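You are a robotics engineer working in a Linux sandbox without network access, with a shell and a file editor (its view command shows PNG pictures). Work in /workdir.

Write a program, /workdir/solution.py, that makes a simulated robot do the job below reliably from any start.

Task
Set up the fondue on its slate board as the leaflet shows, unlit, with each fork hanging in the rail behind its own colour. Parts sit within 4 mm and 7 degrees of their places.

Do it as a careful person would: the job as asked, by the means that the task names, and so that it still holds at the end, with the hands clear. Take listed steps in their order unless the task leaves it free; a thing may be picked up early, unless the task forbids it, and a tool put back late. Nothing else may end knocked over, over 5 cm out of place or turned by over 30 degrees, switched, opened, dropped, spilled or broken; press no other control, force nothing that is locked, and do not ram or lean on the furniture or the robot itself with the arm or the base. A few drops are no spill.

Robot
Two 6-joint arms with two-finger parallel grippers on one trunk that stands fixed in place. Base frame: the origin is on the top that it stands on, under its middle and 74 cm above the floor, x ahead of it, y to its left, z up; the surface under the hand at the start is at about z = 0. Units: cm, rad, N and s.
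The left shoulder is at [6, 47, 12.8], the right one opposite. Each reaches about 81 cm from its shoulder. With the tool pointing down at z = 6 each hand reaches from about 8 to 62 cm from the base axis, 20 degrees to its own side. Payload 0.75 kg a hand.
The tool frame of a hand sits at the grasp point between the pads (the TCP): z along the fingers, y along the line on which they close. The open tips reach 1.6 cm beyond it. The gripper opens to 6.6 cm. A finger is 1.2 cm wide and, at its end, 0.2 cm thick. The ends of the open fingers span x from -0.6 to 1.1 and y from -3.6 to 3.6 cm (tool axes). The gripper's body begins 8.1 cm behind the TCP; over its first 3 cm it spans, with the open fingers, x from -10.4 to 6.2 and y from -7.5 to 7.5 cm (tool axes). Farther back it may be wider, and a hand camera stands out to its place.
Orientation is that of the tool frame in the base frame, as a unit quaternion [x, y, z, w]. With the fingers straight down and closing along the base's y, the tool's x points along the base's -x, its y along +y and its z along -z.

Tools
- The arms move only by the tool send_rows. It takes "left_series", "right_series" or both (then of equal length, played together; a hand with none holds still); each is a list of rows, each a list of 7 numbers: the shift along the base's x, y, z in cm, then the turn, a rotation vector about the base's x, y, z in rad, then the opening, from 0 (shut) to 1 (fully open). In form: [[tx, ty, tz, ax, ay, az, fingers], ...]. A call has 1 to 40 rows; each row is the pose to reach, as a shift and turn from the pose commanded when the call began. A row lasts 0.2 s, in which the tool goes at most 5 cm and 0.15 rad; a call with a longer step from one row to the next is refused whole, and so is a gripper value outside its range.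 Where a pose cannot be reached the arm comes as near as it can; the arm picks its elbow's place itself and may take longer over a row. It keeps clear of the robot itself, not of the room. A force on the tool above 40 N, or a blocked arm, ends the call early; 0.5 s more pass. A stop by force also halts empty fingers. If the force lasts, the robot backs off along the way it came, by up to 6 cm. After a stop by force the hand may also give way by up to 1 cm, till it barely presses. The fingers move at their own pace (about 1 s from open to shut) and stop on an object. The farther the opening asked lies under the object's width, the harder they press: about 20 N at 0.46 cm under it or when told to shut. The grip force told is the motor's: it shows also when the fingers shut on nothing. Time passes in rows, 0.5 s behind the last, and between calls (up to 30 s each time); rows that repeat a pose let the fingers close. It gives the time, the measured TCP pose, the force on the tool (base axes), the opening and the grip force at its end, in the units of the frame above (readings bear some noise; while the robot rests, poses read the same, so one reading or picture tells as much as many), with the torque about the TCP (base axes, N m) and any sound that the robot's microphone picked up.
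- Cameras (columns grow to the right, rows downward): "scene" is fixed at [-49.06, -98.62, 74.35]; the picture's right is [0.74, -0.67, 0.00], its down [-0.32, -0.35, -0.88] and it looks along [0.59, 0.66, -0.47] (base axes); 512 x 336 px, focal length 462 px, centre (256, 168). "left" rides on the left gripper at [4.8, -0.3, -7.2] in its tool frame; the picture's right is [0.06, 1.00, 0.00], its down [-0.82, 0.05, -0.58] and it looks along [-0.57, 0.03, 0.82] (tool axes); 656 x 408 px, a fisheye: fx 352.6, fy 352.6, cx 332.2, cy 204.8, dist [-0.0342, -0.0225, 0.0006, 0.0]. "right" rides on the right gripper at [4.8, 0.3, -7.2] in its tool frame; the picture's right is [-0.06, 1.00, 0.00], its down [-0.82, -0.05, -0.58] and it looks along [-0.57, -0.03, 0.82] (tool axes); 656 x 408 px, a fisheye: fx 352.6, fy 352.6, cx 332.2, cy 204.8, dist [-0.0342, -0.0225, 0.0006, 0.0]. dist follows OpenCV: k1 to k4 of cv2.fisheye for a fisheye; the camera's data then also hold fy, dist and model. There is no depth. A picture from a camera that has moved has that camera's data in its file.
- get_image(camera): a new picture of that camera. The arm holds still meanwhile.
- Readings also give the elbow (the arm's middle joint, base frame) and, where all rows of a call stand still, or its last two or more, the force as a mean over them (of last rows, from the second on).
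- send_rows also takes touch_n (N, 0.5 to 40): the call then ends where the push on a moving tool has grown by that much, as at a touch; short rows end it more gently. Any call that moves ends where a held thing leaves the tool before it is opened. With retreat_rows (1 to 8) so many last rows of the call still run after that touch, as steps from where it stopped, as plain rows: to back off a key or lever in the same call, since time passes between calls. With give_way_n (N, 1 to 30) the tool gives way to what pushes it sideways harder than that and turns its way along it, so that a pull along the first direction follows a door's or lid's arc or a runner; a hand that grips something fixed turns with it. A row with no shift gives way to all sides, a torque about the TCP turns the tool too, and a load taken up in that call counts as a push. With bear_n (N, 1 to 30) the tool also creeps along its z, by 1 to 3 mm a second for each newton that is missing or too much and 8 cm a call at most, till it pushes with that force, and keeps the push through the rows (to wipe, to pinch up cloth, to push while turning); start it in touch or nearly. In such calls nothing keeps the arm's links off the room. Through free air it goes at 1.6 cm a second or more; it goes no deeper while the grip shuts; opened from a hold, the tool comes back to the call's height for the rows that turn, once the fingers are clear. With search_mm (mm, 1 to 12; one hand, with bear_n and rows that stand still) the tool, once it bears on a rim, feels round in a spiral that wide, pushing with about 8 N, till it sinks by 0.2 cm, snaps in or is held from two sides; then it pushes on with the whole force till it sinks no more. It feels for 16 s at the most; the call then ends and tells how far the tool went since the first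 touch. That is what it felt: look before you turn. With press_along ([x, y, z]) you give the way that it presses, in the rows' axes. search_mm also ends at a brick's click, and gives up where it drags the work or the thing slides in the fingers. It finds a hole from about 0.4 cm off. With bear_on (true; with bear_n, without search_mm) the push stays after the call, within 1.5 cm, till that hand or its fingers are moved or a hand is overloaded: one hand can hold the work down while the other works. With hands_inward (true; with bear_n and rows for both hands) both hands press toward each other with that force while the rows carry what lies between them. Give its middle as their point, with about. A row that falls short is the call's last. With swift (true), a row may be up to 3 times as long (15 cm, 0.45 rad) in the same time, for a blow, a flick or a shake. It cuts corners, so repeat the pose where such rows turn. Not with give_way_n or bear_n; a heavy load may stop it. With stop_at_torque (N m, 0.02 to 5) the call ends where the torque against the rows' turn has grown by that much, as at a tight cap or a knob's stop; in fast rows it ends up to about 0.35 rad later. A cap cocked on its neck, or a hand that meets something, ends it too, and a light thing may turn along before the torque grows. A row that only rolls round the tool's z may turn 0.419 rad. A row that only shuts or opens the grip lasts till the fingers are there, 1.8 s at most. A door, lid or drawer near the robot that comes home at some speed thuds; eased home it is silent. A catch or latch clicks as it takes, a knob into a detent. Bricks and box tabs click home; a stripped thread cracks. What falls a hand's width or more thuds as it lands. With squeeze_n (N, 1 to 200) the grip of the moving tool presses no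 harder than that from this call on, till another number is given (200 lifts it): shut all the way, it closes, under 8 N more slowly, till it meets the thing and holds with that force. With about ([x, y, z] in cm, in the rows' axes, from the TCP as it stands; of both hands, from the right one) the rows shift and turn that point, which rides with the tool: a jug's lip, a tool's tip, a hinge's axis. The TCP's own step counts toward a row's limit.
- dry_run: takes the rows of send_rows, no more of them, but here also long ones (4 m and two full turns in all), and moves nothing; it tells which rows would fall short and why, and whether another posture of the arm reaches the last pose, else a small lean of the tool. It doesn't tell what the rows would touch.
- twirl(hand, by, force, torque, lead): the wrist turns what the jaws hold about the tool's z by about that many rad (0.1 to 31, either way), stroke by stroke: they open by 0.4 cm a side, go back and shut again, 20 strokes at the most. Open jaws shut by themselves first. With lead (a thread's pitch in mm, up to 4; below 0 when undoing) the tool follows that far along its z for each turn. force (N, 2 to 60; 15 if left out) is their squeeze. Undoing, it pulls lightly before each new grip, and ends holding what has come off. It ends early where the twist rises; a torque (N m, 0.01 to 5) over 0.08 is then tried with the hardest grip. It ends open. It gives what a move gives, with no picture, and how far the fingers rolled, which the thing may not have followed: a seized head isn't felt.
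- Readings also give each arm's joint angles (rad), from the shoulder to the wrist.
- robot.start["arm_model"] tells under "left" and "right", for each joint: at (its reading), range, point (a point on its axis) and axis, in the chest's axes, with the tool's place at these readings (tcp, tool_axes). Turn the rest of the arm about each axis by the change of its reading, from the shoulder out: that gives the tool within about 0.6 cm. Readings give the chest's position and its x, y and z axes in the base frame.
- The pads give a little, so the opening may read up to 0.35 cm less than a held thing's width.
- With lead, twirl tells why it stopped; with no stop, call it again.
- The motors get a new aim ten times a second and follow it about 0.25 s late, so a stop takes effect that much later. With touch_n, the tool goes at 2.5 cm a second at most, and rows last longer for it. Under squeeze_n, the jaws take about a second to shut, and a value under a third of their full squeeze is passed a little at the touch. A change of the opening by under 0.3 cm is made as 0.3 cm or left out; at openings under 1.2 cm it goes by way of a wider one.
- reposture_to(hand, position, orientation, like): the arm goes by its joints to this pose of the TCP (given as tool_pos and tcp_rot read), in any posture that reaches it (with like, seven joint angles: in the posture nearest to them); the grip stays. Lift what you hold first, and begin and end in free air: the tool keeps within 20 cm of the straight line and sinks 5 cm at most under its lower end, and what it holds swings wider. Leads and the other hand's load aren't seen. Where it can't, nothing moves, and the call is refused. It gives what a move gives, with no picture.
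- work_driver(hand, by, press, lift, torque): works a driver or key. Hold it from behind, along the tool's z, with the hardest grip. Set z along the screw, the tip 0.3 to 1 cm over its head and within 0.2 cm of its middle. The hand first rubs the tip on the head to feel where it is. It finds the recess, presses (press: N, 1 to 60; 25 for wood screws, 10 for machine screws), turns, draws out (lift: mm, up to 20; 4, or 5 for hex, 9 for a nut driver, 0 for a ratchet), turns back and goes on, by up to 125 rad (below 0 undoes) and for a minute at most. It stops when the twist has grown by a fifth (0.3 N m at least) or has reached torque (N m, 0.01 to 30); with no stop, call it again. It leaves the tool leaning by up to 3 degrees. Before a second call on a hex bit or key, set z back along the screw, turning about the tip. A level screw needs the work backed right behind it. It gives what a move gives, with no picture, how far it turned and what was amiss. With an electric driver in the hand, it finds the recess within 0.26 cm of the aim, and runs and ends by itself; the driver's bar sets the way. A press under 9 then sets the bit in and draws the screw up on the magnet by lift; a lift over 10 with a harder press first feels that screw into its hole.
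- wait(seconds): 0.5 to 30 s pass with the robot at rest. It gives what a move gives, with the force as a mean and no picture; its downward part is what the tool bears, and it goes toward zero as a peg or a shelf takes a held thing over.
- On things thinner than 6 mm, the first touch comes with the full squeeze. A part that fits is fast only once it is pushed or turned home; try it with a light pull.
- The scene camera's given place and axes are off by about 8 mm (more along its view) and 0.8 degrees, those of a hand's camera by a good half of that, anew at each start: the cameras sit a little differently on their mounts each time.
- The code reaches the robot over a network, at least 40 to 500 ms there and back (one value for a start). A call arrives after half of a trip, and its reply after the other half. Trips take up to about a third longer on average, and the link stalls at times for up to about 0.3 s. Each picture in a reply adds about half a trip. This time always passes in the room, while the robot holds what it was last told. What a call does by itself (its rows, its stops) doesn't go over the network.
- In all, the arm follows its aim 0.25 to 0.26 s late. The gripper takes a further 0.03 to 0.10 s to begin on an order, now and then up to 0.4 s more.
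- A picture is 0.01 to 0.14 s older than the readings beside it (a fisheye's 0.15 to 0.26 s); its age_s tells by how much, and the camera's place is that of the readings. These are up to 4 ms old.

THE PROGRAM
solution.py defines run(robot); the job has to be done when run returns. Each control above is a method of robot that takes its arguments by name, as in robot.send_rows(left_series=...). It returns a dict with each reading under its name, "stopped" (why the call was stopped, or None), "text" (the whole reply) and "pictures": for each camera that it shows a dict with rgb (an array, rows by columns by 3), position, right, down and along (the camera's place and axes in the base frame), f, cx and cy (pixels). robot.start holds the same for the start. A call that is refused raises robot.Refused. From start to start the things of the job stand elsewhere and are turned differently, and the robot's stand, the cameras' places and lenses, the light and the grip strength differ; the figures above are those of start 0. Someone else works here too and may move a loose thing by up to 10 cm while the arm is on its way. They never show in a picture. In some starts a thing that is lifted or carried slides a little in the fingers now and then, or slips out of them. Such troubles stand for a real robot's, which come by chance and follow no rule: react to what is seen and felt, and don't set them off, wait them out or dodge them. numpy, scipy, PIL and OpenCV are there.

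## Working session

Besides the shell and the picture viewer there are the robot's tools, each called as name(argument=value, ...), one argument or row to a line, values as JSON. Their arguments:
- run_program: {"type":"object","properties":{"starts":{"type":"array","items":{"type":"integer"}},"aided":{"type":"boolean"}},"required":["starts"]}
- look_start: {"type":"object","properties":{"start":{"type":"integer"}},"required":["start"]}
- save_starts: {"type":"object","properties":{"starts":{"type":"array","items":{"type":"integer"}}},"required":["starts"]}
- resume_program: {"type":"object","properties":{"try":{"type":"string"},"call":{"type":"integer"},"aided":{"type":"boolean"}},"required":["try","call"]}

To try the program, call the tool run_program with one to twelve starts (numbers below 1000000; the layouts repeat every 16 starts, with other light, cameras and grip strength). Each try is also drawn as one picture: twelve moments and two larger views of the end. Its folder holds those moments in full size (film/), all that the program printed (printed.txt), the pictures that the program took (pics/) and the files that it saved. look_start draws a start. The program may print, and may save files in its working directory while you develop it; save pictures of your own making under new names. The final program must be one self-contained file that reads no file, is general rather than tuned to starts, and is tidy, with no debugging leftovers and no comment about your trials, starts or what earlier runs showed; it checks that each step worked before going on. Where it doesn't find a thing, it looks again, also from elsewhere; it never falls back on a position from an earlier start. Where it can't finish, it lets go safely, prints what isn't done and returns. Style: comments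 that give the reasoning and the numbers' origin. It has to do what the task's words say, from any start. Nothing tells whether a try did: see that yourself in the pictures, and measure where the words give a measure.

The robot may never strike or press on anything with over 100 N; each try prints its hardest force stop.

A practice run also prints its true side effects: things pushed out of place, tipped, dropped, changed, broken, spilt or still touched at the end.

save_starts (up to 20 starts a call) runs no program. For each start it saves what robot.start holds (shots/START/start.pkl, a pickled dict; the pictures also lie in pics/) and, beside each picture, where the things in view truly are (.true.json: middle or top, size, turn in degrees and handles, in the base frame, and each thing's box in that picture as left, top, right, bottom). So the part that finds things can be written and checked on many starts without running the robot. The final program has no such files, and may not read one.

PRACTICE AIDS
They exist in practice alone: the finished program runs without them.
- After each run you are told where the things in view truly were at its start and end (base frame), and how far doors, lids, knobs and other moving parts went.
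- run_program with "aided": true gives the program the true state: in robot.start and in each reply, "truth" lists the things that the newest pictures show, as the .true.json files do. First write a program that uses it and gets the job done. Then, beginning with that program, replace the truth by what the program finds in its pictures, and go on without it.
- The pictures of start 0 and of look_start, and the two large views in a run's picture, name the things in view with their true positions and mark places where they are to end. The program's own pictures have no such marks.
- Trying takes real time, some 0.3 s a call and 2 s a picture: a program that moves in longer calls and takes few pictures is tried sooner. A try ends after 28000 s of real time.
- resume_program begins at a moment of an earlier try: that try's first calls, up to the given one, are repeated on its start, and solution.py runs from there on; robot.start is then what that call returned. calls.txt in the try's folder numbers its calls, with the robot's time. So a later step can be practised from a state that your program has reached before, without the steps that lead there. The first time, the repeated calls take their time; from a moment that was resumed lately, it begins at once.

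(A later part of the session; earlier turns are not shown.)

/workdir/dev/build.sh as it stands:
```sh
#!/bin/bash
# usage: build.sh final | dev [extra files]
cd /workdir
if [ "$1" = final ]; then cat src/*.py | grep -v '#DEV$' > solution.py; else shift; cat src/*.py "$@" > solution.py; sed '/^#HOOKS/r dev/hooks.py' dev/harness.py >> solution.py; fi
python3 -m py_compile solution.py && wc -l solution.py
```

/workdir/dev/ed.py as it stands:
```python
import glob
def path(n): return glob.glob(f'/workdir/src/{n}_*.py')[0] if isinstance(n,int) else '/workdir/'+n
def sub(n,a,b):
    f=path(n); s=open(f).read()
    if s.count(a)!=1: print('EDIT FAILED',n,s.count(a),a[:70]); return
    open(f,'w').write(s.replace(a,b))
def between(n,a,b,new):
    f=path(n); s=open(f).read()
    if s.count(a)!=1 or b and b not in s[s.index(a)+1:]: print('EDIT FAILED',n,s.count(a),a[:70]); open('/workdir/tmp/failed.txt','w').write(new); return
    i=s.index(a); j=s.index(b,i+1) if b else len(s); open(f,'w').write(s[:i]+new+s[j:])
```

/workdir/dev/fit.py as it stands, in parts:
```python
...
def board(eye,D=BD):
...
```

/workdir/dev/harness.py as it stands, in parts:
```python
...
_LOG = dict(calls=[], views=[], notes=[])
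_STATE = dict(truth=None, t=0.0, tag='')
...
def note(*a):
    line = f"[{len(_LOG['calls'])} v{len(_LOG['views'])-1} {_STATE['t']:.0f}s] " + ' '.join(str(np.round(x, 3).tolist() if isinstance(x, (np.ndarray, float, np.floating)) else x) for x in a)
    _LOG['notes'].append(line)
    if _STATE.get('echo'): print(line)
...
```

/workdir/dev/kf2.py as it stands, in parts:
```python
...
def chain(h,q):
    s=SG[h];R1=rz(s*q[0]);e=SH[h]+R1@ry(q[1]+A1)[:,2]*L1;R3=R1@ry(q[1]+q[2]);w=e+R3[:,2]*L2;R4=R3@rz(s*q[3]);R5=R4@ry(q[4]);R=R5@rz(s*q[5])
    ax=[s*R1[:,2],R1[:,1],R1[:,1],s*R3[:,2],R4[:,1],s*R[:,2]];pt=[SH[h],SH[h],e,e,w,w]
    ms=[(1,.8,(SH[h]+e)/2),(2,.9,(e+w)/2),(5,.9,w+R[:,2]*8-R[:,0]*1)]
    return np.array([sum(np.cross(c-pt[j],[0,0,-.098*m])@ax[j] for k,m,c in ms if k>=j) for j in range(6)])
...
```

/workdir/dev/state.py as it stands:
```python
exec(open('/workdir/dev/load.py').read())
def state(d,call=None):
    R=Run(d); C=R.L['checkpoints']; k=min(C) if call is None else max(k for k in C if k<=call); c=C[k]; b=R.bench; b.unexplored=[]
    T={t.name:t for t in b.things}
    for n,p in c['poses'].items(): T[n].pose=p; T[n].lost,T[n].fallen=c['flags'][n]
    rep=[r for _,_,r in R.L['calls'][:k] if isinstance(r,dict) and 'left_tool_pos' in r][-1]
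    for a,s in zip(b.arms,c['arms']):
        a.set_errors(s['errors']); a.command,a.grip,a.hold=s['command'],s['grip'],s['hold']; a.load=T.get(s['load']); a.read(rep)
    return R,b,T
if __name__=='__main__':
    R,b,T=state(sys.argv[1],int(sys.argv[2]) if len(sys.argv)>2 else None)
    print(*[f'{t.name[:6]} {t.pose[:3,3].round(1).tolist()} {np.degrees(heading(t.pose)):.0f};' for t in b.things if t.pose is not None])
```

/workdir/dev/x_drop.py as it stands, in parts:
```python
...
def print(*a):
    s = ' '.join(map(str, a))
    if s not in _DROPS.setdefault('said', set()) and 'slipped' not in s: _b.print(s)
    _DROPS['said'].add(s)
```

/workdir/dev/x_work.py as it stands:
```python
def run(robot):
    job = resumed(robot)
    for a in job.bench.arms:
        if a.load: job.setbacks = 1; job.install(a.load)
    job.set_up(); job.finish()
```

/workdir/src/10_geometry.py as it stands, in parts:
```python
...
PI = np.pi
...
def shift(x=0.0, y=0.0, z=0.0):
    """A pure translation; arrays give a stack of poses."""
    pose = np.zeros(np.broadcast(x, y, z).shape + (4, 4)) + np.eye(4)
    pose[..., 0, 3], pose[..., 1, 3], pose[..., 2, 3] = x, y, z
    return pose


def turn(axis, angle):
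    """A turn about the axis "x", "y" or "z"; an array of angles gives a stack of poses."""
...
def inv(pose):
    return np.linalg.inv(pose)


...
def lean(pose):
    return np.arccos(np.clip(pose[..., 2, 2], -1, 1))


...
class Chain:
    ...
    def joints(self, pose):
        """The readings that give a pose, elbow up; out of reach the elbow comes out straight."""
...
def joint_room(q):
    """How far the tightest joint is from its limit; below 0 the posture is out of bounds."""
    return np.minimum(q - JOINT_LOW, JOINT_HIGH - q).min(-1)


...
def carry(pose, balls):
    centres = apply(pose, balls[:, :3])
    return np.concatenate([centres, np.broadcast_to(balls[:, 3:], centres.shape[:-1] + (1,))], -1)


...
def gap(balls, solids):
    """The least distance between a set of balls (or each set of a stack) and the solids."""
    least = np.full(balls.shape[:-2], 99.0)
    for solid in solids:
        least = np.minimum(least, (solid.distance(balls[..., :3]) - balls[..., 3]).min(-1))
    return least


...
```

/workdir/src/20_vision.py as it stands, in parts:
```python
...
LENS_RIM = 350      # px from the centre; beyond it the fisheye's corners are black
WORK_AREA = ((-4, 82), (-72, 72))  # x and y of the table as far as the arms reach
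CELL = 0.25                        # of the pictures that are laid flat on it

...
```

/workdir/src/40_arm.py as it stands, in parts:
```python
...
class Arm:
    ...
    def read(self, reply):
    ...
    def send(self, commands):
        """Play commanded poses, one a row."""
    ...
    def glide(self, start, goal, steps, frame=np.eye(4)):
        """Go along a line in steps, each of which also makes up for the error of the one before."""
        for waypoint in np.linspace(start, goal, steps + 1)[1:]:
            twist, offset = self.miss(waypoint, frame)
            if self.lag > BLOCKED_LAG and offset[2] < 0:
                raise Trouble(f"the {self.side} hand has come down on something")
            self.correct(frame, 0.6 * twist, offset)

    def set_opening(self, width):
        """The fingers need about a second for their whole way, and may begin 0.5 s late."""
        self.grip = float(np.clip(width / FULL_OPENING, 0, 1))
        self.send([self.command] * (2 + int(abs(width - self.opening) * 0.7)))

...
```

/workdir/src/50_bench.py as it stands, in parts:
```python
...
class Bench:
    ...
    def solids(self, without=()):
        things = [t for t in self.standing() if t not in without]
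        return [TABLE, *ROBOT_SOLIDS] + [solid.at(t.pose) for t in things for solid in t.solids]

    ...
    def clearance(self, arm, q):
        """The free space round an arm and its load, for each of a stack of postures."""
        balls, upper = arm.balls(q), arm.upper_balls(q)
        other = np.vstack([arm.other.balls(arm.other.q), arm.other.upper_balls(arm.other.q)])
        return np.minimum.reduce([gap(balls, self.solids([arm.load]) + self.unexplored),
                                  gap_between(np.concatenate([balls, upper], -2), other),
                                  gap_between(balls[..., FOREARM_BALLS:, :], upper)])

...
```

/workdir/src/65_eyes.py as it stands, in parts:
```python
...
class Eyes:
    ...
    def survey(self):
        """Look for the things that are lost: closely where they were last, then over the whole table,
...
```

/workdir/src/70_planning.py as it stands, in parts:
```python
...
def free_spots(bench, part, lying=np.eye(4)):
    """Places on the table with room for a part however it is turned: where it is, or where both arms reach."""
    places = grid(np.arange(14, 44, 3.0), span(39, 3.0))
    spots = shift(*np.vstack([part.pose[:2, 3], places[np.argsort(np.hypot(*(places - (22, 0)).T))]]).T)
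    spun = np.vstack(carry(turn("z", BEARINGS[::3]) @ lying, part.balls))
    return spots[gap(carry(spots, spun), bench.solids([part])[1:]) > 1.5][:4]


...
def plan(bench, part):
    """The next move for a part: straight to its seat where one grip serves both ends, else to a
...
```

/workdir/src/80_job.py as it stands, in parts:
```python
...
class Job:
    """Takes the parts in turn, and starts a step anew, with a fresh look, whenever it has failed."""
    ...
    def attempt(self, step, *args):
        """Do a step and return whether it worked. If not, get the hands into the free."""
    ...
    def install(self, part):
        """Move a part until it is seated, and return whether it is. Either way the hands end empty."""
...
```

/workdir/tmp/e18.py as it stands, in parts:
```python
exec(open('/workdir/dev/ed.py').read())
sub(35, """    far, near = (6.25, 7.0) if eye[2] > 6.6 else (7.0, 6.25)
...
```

resume_program(
  try="028_start41",
  call=948,
)

```text
start 41: the program ran to its end; ended at 1444 s after 110 calls; force stops 0; side effects: none; picture: runs/030_start41/film.png
truly, at the start (base frame, cm): fondue board middle [41.9, 5.3, 6.3], turned -91.0 degrees; burner holder middle [17.3, 12.9, 1.1], turned 148.0 degrees; fuel tin middle [14.7, 28.7, 1.6], turned -1.0 degrees; flame regulator middle [23.1, 1.3, 0.9], turned 139.0 degrees; pot stand middle [26.8, 28.0, 3.5], turned -86.0 degrees; fondue pot middle [66.1, 22.1, 3.6], turned 28.0 degrees; splash guard middle [38.6, 54.1, 1.1], turned -180.0 degrees; fondue fork middle [25.2, -27.2, 1.8], turned -112.0 degrees; fondue fork middle [30.0, -15.6, 1.8], turned -112.0 degrees; fondue fork middle [22.0, -35.0, 1.8], turned -112.0 degrees; fondue fork middle [28.4, -19.5, 1.8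], turned -112.0 degrees; fondue fork middle [23.6, -31.1, 1.8], turned -112.0 degrees; fondue fork middle [26.8, -23.4, 1.8], turned -112.0 degrees; fork rest middle [27.2, -25.8, 0.8], turned -112.0 degrees; leaflet middle [67.1, -21.0, 13.3], turned -81.0 degrees
truly, at the end (base frame, cm): fondue board middle [41.9, 5.3, 6.3], turned -91.0 degrees; burner holder middle [39.7, 5.4, 2.5], turned 73.0 degrees; fuel tin middle [39.7, 5.3, 3.4], turned -75.0 degrees; flame regulator middle [37.1, 5.3, 5.0], turned 179.0 degrees; pot stand middle [39.7, 5.3, 4.9], turned 149.0 degrees; fondue pot middle [39.6, 5.4, 11.3], turned 89.0 degrees; splash guard middle [39.5, 5.3, 15.2], turned -1.0 degrees; fondue fork middle [50.5, 15.2, 11.3], turned -91.0 degrees; fondue fork middle [50.5, 11.1, 11.3], turned -92.0 degrees; fondue fork middle [50.4, 7.1, 11.3], turned -92.0 degrees; fondue fork middle [50.3, 3.1, 11.3], turned -91.0 degrees; fondue fork middle [50.2, -0.9, 11.3], turned -91.0 degrees; fondue fork middle [50.1, -4.9, 11.3], turned -91.0 degrees; fork rest middle [27.2, -25.8, 0.8], turned -112.0 degrees
The fondue is set up.
```

```bash
cd /workdir && cat > dev/x_tumble.py <<'E'
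# dev only: tip a part out of the hand on purpose, to practise finding and righting it
def _tumble(job, part, rng, times):
    bench = job.bench
    for _ in range(times):
        job.eyes.survey()
        if part.lost: return
        move = plan(bench, part); arm = move.arm
        if not job.attempt(job.hands.pick, part, move): continue
        best = None
        for _ in range(300):
            P = free_spots(bench, part)[rng.integers(2)] @ shift(z=rng.uniform(6, 9)) @ turn('z', rng.uniform(0, 7)) @ turn('x', rng.choice([1.3, 1.6, 2.7])) @ turn('z', rng.uniform(0, 7))
            q = arm.chain.joints(P @ inv(arm.hold))
            if joint_room(q) > 0.1 and bench.clearance(arm, q[None])[0] > 2 and (best is None or lean(P) > best[0] + 0.5): best = (lean(P), q)
        if best: job.attempt(bench.travel, arm, best[1])
        arm.load = None; arm.set_opening(6.6); arm.send([arm.command] * 8)
        arm.glide(arm.tool, shift(z=4) @ arm.tool, 2)
        arm.robot.get_image(camera='scene')
        t = [t for t in _STATE['truth'] or [] if t['name'] == part.name]
        if t: note('LANDED', part.name, part.pose[:3, 3].round(), round(lean(part.pose), 1), t[0]['centre'], t[0]['tilt'])
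        part.lost = part.fallen = True
def _set_up(self):
    rng = np.random.default_rng(int(abs(_LOG['start']['left_tool_pos'][0]) * 1000))
    for part in self.stack[:_UPTO]:
        if any(n in part.name for n in _TUMBLE): self.attempt(_tumble, self, part, rng, int(rng.integers(1, 4)))
        if not self.install(part): break
Job.set_up = _set_up
E
echo "_TUMBLE, _UPTO = ['tin'], 2" > tmp/x_t.py; dev/build.sh dev dev/x_tumble.py tmp/x_t.py
```

```text
2289 solution.py
```

run_program(
  starts=[0,2,3,5,9,13],
  aided=true,
)

```text
start 0: the program ran to its end; ended at 626 s after 390 calls; force stops 0; side effects: none; picture: runs/031_start0/film.png
truly, at the start (base frame, cm): fondue board middle [41.3, 3.6, 6.3], turned -89.0 degrees; burner holder middle [13.3, 4.3, 1.1], turned -38.0 degrees; fuel tin middle [25.7, 3.4, 1.6], turned 113.0 degrees; flame regulator middle [22.5, -9.7, 0.9], turned -116.0 degrees; pot stand middle [36.6, 27.4, 3.5], turned -95.0 degrees; fondue pot middle [54.8, 33.8, 3.6], turned -109.0 degrees; splash guard middle [27.8, 49.7, 1.1], turned 148.0 degrees; fondue fork middle [34.3, -33.7, 1.8], turned -89.0 degrees; fondue fork middle [34.0, -21.1, 1.8], turned -89.0 degrees; fondue fork middle [34.5, -42.1, 1.8], turned -89.0 degrees; fondue fork middle [34.1, -25.3, 1.8], turned -89.0 degrees; fondue fork middle [34.4, -37.9, 1.8], turned -89.0 degrees; fondue fork middle [34.2, -29.5, 1.8], turned -89.0 degrees; fork rest middle [35.6, -31.5, 0.8], turned -89.0 degrees
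truly, at the end (base frame, cm): fondue board middle [41.3, 3.6, 6.3], turned -89.0 degrees; burner holder middle [39.1, 3.5, 2.5], turned 24.0 degrees; fuel tin middle [39.1, 3.4, 3.4], turned -8.0 degrees; flame regulator middle [22.5, -9.7, 0.9], turned -116.0 degrees; pot stand middle [36.6, 27.4, 3.5], turned -95.0 degrees; fondue pot middle [54.8, 33.8, 3.6], turned -109.0 degrees; splash guard middle [27.8, 49.7, 1.1], turned 148.0 degrees; fondue fork middle [34.3, -33.7, 1.8], turned -89.0 degrees; fondue fork middle [34.0, -21.1, 1.8], turned -89.0 degrees; fondue fork middle [34.5, -42.1, 1.8], turned -89.0 degrees; fondue fork middle [34.1, -25.3, 1.8], turned -89.0 degrees; fondue fork middle [34.4, -37.9, 1.8], turned -89.0 degrees; fondue fork middle [34.2, -29.5, 1.8], turned -89.0 degrees; fork rest middle [35.6, -31.5, 0.8], turned -89.0 degrees
Not in place: red fork, yellow fork, green fork, blue fork, white fork, purple fork, flame regulator, pot stand, fondue pot, splash guard.

start 2: the program ran to its end; ended at 480 s after 304 calls; force stops 0; side effects: none; picture: runs/031_start2/film.png
truly, at the start (base frame, cm): fondue board middle [48.4, -1.3, 6.3], turned -2.0 degrees; burner holder middle [34.4, 19.1, 1.1], turned -102.0 degrees; fuel tin middle [17.4, 8.6, 1.6], turned -6.0 degrees; flame regulator middle [23.5, -9.4, 0.9], turned -25.0 degrees; pot stand middle [18.4, 23.1, 3.5], turned 166.0 degrees; fondue pot middle [47.9, 31.5, 3.6], turned -176.0 degrees; splash guard middle [27.5, 41.3, 1.1], turned -133.0 degrees; fondue fork middle [28.3, -37.8, 1.8], turned -68.0 degrees; fondue fork middle [23.5, -26.1, 1.8], turned -68.0 degrees; fondue fork middle [31.5, -45.6, 1.8], turned -68.0 degrees; fondue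 fork middle [25.1, -30.0, 1.8], turned -68.0 degrees; fondue fork middle [29.9, -41.7, 1.8], turned -68.0 degrees; fondue fork middle [26.7, -33.9, 1.8], turned -68.0 degrees; fork rest middle [28.7, -35.3, 0.8], turned -68.0 degrees; leaflet middle [60.9, -39.1, 13.3], turned -82.0 degrees
truly, at the end (base frame, cm): fondue board middle [48.4, -1.3, 6.3], turned -2.0 degrees; burner holder middle [48.3, -3.5, 2.5], turned -60.0 degrees; fuel tin middle [48.3, -3.6, 3.4], turned 150.0 degrees; flame regulator middle [23.5, -9.4, 0.9], turned -25.0 degrees; pot stand middle [18.4, 23.1, 3.5], turned 166.0 degrees; fondue pot middle [47.9, 31.5, 3.6], turned -176.0 degrees; splash guard middle [27.5, 41.3, 1.1], turned -133.0 degrees; fondue fork middle [28.3, -37.8, 1.8], turned -68.0 degrees; fondue fork middle [23.5, -26.1, 1.8], turned -68.0 degrees; fondue fork middle [31.5, -45.6, 1.8], turned -68.0 degrees; fondue fork middle [25.1, -30.0, 1.8], turned -68.0 degrees; fondue fork middle [29.9, -41.7, 1.8], turned -68.0 degrees; fondue fork middle [26.7, -33.9, 1.8], turned -68.0 degrees; fork rest middle [28.7, -35.3, 0.8], turned -68.0 degrees; leaflet middle [60.9, -39.1, 13.3], turned -82.0 degrees
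Setback: the burner holder is not where it was.
Not in place: red fork, yellow fork, green fork, blue fork, white fork, purple fork, flame regulator, pot stand, fondue pot, splash guard.

start 3: the program ran to its end; ended at 603 s after 310 calls; force stops 0; side effects: none; picture: runs/031_start3/film.png
truly, at the start (base frame, cm): fondue board middle [36.2, 0.8, 6.3], turned -95.0 degrees; burner holder middle [32.3, 22.3, 1.1], turned 112.0 degrees; fuel tin middle [12.9, 11.4, 1.6], turned -114.0 degrees; flame regulator middle [15.5, -2.5, 0.9], turned -112.0 degrees; pot stand middle [10.2, 27.4, 3.5], turned -143.0 degrees; fondue pot middle [53.5, 31.0, 3.6], turned 46.0 degrees; splash guard middle [29.9, 42.5, 1.1], turned 99.0 degrees; fondue fork middle [36.9, -32.9, 1.8], turned -90.0 degrees; fondue fork middle [36.9, -20.3, 1.8], turned -90.0 degrees; fondue fork middle [36.9, -41.3, 1.8], turned -90.0 degrees; fondue fork middle [36.9, -24.5, 1.8], turned -90.0 degrees; fondue fork middle [36.9, -37.1, 1.8], turned -90.0 degrees; fondue fork middle [36.9, -28.7, 1.8], turned -90.0 degrees; fork rest middle [38.2, -30.8, 0.8], turned -90.0 degrees; leaflet middle [65.0, -31.6, 13.3], turned -86.0 degrees
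truly, at the end (base frame, cm): fondue board middle [36.2, 0.8, 6.3], turned -95.0 degrees; burner holder middle [34.0, 0.9, 2.5], turned -149.0 degrees; fuel tin middle [34.1, 0.9, 3.4], turned -50.0 degrees; flame regulator middle [15.2, -2.8, 0.9], turned -110.0 degrees; pot stand middle [10.2, 27.4, 3.5], turned -143.0 degrees; fondue pot middle [53.5, 31.0, 3.6], turned 46.0 degrees; splash guard middle [29.9, 42.5, 1.1], turned 99.0 degrees; fondue fork middle [36.9, -32.9, 1.8], turned -90.0 degrees; fondue fork middle [36.9, -20.3, 1.8], turned -90.0 degrees; fondue fork middle [36.9, -41.3, 1.8], turned -90.0 degrees; fondue fork middle [36.9, -24.5, 1.8], turned -90.0 degrees; fondue fork middle [36.9, -37.1, 1.8], turned -90.0 degrees; fondue fork middle [36.9, -28.7, 1.8], turned -90.0 degrees; fork rest middle [38.2, -30.8, 0.8], turned -90.0 degrees
Not in place: red fork, yellow fork, green fork, blue fork, white fork, purple fork, flame regulator, pot stand, fondue pot, splash guard.

start 5: the program ran to its end; ended at 455 s after 261 calls; force stops 0; side effects: none; picture: runs/031_start5/film.png
truly, at the start (base frame, cm): fondue board middle [35.5, 5.5, 6.3], turned -89.0 degrees; burner holder middle [14.9, 8.8, 1.1], turned 106.0 degrees; fuel tin middle [17.5, 0.8, 1.6], turned -178.0 degrees; flame regulator middle [12.9, -7.9, 0.9], turned 171.0 degrees; pot stand middle [8.6, 21.2, 3.5], turned -101.0 degrees; fondue pot middle [46.8, 36.8, 3.6], turned -165.0 degrees; splash guard middle [27.9, 56.6, 1.1], turned 171.0 degrees; fondue fork middle [37.7, -27.9, 1.8], turned -91.0 degrees; fondue fork middle [37.9, -15.3, 1.8], turned -91.0 degrees; fondue fork middle [37.6, -36.3, 1.8], turned -91.0 degrees; fondue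 fork middle [37.8, -19.5, 1.8], turned -91.0 degrees; fondue fork middle [37.6, -32.1, 1.8], turned -91.0 degrees; fondue fork middle [37.7, -23.7, 1.8], turned -91.0 degrees; fork rest middle [39.0, -25.8, 0.8], turned -91.0 degrees; leaflet middle [64.0, -27.8, 13.3], turned -82.0 degrees
truly, at the end (base frame, cm): fondue board middle [35.5, 5.5, 6.3], turned -89.0 degrees; burner holder middle [33.4, 5.4, 2.5], turned 31.0 degrees; fuel tin middle [33.3, 5.4, 3.4], turned 0.0 degrees; flame regulator middle [12.9, -8.0, 0.9], turned 170.0 degrees; pot stand middle [-0.6, 17.7, 3.5], turned -95.0 degrees; fondue pot middle [46.8, 36.8, 3.6], turned -165.0 degrees; splash guard middle [27.9, 56.6, 1.1], turned 171.0 degrees; fondue fork middle [37.7, -27.9, 1.8], turned -91.0 degrees; fondue fork middle [37.9, -15.3, 1.8], turned -91.0 degrees; fondue fork middle [37.6, -36.3, 1.8], turned -91.0 degrees; fondue fork middle [37.8, -19.5, 1.8], turned -91.0 degrees; fondue fork middle [37.6, -32.1, 1.8], turned -91.0 degrees; fondue fork middle [37.7, -23.7, 1.8], turned -91.0 degrees; fork rest middle [39.0, -25.8, 0.8], turned -91.0 degrees
Not in place: red fork, yellow fork, green fork, blue fork, white fork, purple fork, flame regulator, pot stand, fondue pot, splash guard.

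start 9: the program ran to its end; ended at 462 s after 262 calls; force stops 0; side effects: none; picture: runs/031_start9/film.png
truly, at the start (base frame, cm): fondue board middle [41.9, 5.3, 6.3], turned -91.0 degrees; burner holder middle [17.3, 12.9, 1.1], turned 148.0 degrees; fuel tin middle [14.7, 28.7, 1.6], turned -1.0 degrees; flame regulator middle [23.1, 1.3, 0.9], turned 139.0 degrees; pot stand middle [26.8, 28.0, 3.5], turned -86.0 degrees; fondue pot middle [66.1, 22.1, 3.6], turned 28.0 degrees; splash guard middle [38.6, 54.1, 1.1], turned -180.0 degrees; fondue fork middle [25.2, -27.2, 1.8], turned -112.0 degrees; fondue fork middle [30.0, -15.6, 1.8], turned -112.0 degrees; fondue fork middle [22.0, -35.0, 1.8], turned -112.0 degrees; fondue fork middle [28.4, -19.5, 1.8], turned -112.0 degrees; fondue fork middle [23.6, -31.1, 1.8], turned -112.0 degrees; fondue fork middle [26.8, -23.4, 1.8], turned -112.0 degrees; fork rest middle [27.2, -25.8, 0.8], turned -112.0 degrees; leaflet middle [67.1, -21.0, 13.3], turned -81.0 degrees
truly, at the end (base frame, cm): fondue board middle [41.9, 5.3, 6.3], turned -91.0 degrees; burner holder middle [39.7, 5.3, 2.5], turned 72.0 degrees; fuel tin middle [39.7, 5.2, 3.4], turned 42.0 degrees; flame regulator middle [23.1, 1.4, 0.9], turned 129.0 degrees; pot stand middle [26.8, 28.0, 3.5], turned -86.0 degrees; fondue pot middle [66.1, 22.1, 3.6], turned 28.0 degrees; splash guard middle [38.6, 54.1, 1.1], turned -180.0 degrees; fondue fork middle [25.2, -27.2, 1.8], turned -112.0 degrees; fondue fork middle [30.0, -15.6, 1.8], turned -112.0 degrees; fondue fork middle [22.0, -35.0, 1.8], turned -112.0 degrees; fondue fork middle [28.4, -19.5, 1.8], turned -112.0 degrees; fondue fork middle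 [23.6, -31.1, 1.8], turned -112.0 degrees; fondue fork middle [26.8, -23.4, 1.8], turned -112.0 degrees; fork rest middle [27.2, -25.8, 0.8], turned -112.0 degrees
Not in place: red fork, yellow fork, green fork, blue fork, white fork, purple fork, flame regulator, pot stand, fondue pot, splash guard.

start 13: the program ran to its end; ended at 705 s after 376 calls; force stops 0; side effects: none; picture: runs/031_start13/film.png
truly, at the start (base frame, cm): fondue board middle [46.8, -1.2, 6.3], turned -174.0 degrees; burner holder middle [25.0, -3.7, 1.1], turned -98.0 degrees; fuel tin middle [21.1, 18.6, 1.6], turned 103.0 degrees; flame regulator middle [14.2, 3.0, 0.9], turned -110.0 degrees; pot stand middle [33.9, 21.9, 3.5], turned 119.0 degrees; fondue pot middle [52.9, 22.9, 3.6], turned -65.0 degrees; splash guard middle [28.2, 39.9, 1.1], turned 103.0 degrees; fondue fork middle [26.5, -33.0, 1.8], turned -85.0 degrees; fondue fork middle [25.3, -20.4, 1.8], turned -85.0 degrees; fondue fork middle [27.3, -41.3, 1.8], turned -85.0 degrees; fondue fork middle [25.7, -24.6, 1.8], turned -85.0 degrees; fondue fork middle [26.9, -37.2, 1.8], turned -85.0 degrees; fondue fork middle [26.1, -28.8, 1.8], turned -85.0 degrees; fork rest middle [27.6, -30.8, 0.8], turned -85.0 degrees; leaflet middle [57.3, -40.1, 13.3], turned -90.0 degrees
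truly, at the end (base frame, cm): fondue board middle [46.8, -1.2, 6.3], turned -174.0 degrees; burner holder middle [46.5, 1.0, 2.5], turned -87.0 degrees; fuel tin middle [46.5, 0.9, 3.4], turned 120.0 degrees; flame regulator middle [14.2, 3.0, 0.9], turned -110.0 degrees; pot stand middle [33.9, 21.9, 3.5], turned 119.0 degrees; fondue pot middle [52.9, 22.9, 3.6], turned -65.0 degrees; splash guard middle [28.2, 39.9, 1.1], turned 103.0 degrees; fondue fork middle [26.5, -33.0, 1.8], turned -85.0 degrees; fondue fork middle [25.3, -20.4, 1.8], turned -85.0 degrees; fondue fork middle [27.3, -41.3, 1.8], turned -85.0 degrees; fondue fork middle [25.7, -24.6, 1.8], turned -85.0 degrees; fondue fork middle [26.9, -37.2, 1.8], turned -85.0 degrees; fondue fork middle [26.1, -28.8, 1.8], turned -85.0 degrees; fork rest middle [27.6, -30.8, 0.8], turned -85.0 degrees; leaflet middle [57.3, -40.1, 13.3], turned -90.0 degrees
Setback: the burner holder is not where it was.
Setback: the burner holder has slipped out.
Not in place: red fork, yellow fork, green fork, blue fork, white fork, purple fork, flame regulator, pot stand, fondue pot, splash guard.
```

```bash
cd /workdir && for d in runs/031*; do echo "== $d"; grep "LANDED\|MOVE fuel\|TROUBLE\|search fuel" $d/notes.txt | sed -E 's/^\[([0-9]+) v-?[0-9]+ [0-9]+s\] +/\1 /; s/fuel tin//; s/turn \[.*//; s/, / /g; s/([[ -])0\./\1./g; s/(\.[0-9])[0-9][0-9]/\1/g; s/ tilt//; s/\.0 \.0 \[.*//' | tr '\n' ';'; echo; done; python3 - <<'E'
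import pickle,numpy as np
L=pickle.load(open('/workdir/runs/031_start5/log.pkl','rb')); last=None
for i,(n,kw,r) in enumerate(L['calls']):
    for t in (r.get('truth') or []) if isinstance(r,dict) else []:
        if t['name']=='pot stand' and t['centre']!=last: last=t['centre']; print(i,last)
print([n for n in L['notes'] if 'MOVE' in n or 'closed' in n])
E
```

```text
== runs/031_start0
172 LANDED  [23.0 -.0 8.0] 1.3 [21.1 -1.4 1.6] 0;208 LANDED  [23.0 -.0 8.0] 1.3 [24.0 3.2 2.5] 91;220 search #23 112 .84 .84 ;245 LANDED  [23.0 -.0 8.0] 1.3 [12.0 2.9 2.5] 91;256 search #26 99 .46 .46 ;294 search #27 96 .99 .66 ;294 MOVE  right 6.6 138;339 search #30 112 1.0 1.0 ;339 MOVE  left 2.8 48;
== runs/031_start13
105 TROUBLE the burner holder is not where it was;132 TROUBLE the burner holder has slipped out;223 LANDED  [23.0 -.0 9.0] 1.3 [29.4 -1.9 2.5] 91;234 search #26 112 .74 .74 ;265 LANDED  [23.0 -.0 8.0] 2.7 [23.6 -.2 6.4] 155;277 search #29 112 .79 .79 ;277 MOVE  right 6.9 144;324 search #32 112 .88 .88 ;324 MOVE  left 3.2 54;
== runs/031_start2
141 TROUBLE the burner holder is not where it was;232 LANDED  [23.0 .0 7.0] 1.3 [20.4 1.6 1.6] 0;242 search #25 240 .97 .97 ;242 MOVE  right 1.6 24;
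== runs/031_start3
176 LANDED  [20.0 6.0 6.0] 1.3 [20.1 4.6 1.6] 0;212 LANDED  [20.0 9.0 9.0] 1.3 [17.7 8.6 1.6] 0;222 search #23 240 .95 .95 ;247 LANDED  [17.0 8.0 9.0] 1.3 [16.0 5.7 1.6] 0;257 search #26 240 .95 .95 ;257 MOVE  left 1.2 12;
== runs/031_start5
195 LANDED  [18.0 .0 6.0] 1.3 [15.7 -2.8 1.6] 0;204 search #22 240 .95 .95 ;204 MOVE  left 1.1 12;
== runs/031_start9
163 LANDED  [15.0 28.0 9.0] 1.3 [14.3 26.2 1.6] 0;200 LANDED  [17.0 -.0 9.0] 1.3 [18.4 1.1 2.5] 91;211 search #23 112 .72 .72 ;211 MOVE  left 3.1 54;
0 [8.6, 21.2, 3.5]
126 [3.0, 19.1, 3.5]
127 [-0.6, 17.7, 3.5]
['[124 v35 232s] MOVE burner holder left 1.286 tilt 0.0 0.0 [0.0, -2.2, 1.4]', '[139 v37 255s]   closed 5.75 [0.0, 0.001, -0.004] [0.047, 0.051, 0.167]', '[184 v43 316s]   closed 4.9 [0.002, 0.0, 0.003] [-0.034, -0.037, 0.06]', '[204 v46 371s] MOVE fuel tin left 1.194 tilt 12.0 0.0 [0.0, -2.2, 1.8]', '[221 v48 399s]   closed 4.88 [-0.01, 0.007, -0.003] [0.072, 0.033, -0.033]']
```

```bash
cd /workdir && python3 - <<'E'
exec(open('/workdir/dev/ed.py').read())
sub(20,'''WORK_AREA = ((-4, 82), (-72, 72))  # x and y of the table as far as the arms reach
CELL = 0.25                        # of''','''WORK_AREA = ((-9, 85), (-75, 75))  # x and y of the table as far as the arms reach
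CELL = 0.25                        # of''')
E
python3 dev/resume.py runs/031_start5; cat > tmp/x_nofork.py <<'E'
_plain_setup = Job.set_up
def _stack_only(self):
    self.forks = []; _plain_setup(self)
Job.set_up = _stack_only
E
cat > tmp/t_moved.py <<'E'
# can each part still be fetched when moved 10 cm in any direction?
__name__='x'
exec(open('/workdir/dev/state.py').read())
runs={int(d.split('start')[1])%16:d for d in sorted(glob.glob('runs/02[78]*'))}
for n in eval(sys.argv[1]):
    R,b,T=state(runs[n]); bad=[]; tried=0
    for p in b.parts[:6]: p.pose=b.board.pose@p.seat
    for p in b.parts[6:]:
        p0=p.pose
        for a in np.arange(8)*PI/4:
            p.pose=shift(10*np.cos(a),10*np.sin(a))@p0; p.lost=False
            if gap(carry(p.pose,p.balls),b.solids([p])[1:])<0.5: continue
            tried+=1
            try: plan(b,p)
            except Trouble: bad.append((p.name,p.pose[:2,3].round().tolist()))
        p.pose=b.board.pose@p.seat
    print(n,tried,bad,flush=True)
E
dev/build.sh dev; (OMP_NUM_THREADS=1 python3 tmp/t_moved.py "range(8)" & OMP_NUM_THREADS=1 python3 tmp/t_moved.py "range(8,16)"; wait)
```

```text
{124: [], 195: []}
2262 solution.py
0 29 []
8 41 []
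9 33 []
1 36 []
10 37 []
2 39 []
11 36 []
3 33 []
12 30 []
4 37 []
13 32 []
14 37 []
5 29 [('burner holder', [5.0, 8.0])]
15 28 []
6 33 []
7 31 []
```

```bash
cd /workdir && python3 dev/resume.py runs/031_start5 195 && dev/build.sh dev tmp/resume.py tmp/x_nofork.py dev/x_work.py
```

```text
2285 solution.py
```

resume_program(
  try="031_start5",
  call=195,
)

```text
start 5: the program ran to its end; ended at 828 s after 312 calls; force stops 0; side effects: none; picture: runs/032_start5/film.png
truly, at the start (base frame, cm): fondue board middle [35.5, 5.5, 6.3], turned -89.0 degrees; burner holder middle [14.9, 8.8, 1.1], turned 106.0 degrees; fuel tin middle [17.5, 0.8, 1.6], turned -178.0 degrees; flame regulator middle [12.9, -7.9, 0.9], turned 171.0 degrees; pot stand middle [8.6, 21.2, 3.5], turned -101.0 degrees; fondue pot middle [46.8, 36.8, 3.6], turned -165.0 degrees; splash guard middle [27.9, 56.6, 1.1], turned 171.0 degrees; fondue fork middle [37.7, -27.9, 1.8], turned -91.0 degrees; fondue fork middle [37.9, -15.3, 1.8], turned -91.0 degrees; fondue fork middle [37.6, -36.3, 1.8], turned -91.0 degrees; fondue fork middle [37.8, -19.5, 1.8], turned -91.0 degrees; fondue fork middle [37.6, -32.1, 1.8], turned -91.0 degrees; fondue fork middle [37.7, -23.7, 1.8], turned -91.0 degrees; fork rest middle [39.0, -25.8, 0.8], turned -91.0 degrees; leaflet middle [64.0, -27.8, 13.3], turned -82.0 degrees
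truly, at the end (base frame, cm): fondue board middle [35.5, 5.5, 6.3], turned -89.0 degrees; burner holder middle [33.3, 5.4, 2.5], turned 30.0 degrees; fuel tin middle [33.4, 5.4, 3.4], turned 0.0 degrees; flame regulator middle [30.7, 5.3, 5.0], turned -178.0 degrees; pot stand middle [33.3, 5.5, 4.9], turned 151.0 degrees; fondue pot middle [33.3, 5.6, 11.3], turned 91.0 degrees; splash guard middle [33.2, 5.6, 15.2], turned -144.0 degrees; fondue fork middle [37.7, -27.9, 1.8], turned -91.0 degrees; fondue fork middle [37.9, -15.3, 1.8], turned -91.0 degrees; fondue fork middle [37.6, -36.3, 1.8], turned -91.0 degrees; fondue fork middle [37.8, -19.5, 1.8], turned -91.0 degrees; fondue fork middle [37.6, -32.1, 1.8], turned -91.0 degrees; fondue fork middle [37.7, -23.7, 1.8], turned -91.0 degrees; fork rest middle [39.0, -25.8, 0.8], turned -91.0 degrees
Setback: the pot stand is not where it was.
Not in place: red fork, yellow fork, green fork, blue fork, white fork, purple fork.
```

```bash
cd /workdir && dev/build.sh final && wc solution.py && awk 'length>120' solution.py | head; grep -n "note(\|shown(\|#DEV\|checkpoint" solution.py | head; python3 -m pyflakes solution.py 2>&1 | head; ls src dev
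```

```text
2167 solution.py
  2167  14413 115188 solution.py
python3.13: No module named pyflakes
dev:
ba.py
ba2.py
base0.py
blips.py
build.sh
cam.py
cmd.py
collect.py
drops.py
ed.py
fing.py
fing2.py
fit.py
fits.py
fr.py
fr2.py
fr3.py
groups.py
harness.py
hooks.py
jt.py
kf.py
kf2.py
kin.py
lastcall.py
load.py
low.py
lowered.py
mont.py
n.sh
plot.py
pnp.py
refit.py
resume.py
searches.py
slides.py
stack.py
state.py
t_find.py
t_fr.py
t_look.py
t_plan.py
t_spot.py
t_survey.py
t_views.py
t_y.py
tau.py
tips.py
track.py
x_drop.py
x_micro.py
x_pot.py
x_tumble.py
x_work.py

src:
10_geometry.py
20_vision.py
30_shapes.py
35_things.py
40_arm.py
50_bench.py
60_calibration.py
65_eyes.py
70_planning.py
75_hands.py
80_job.py
```

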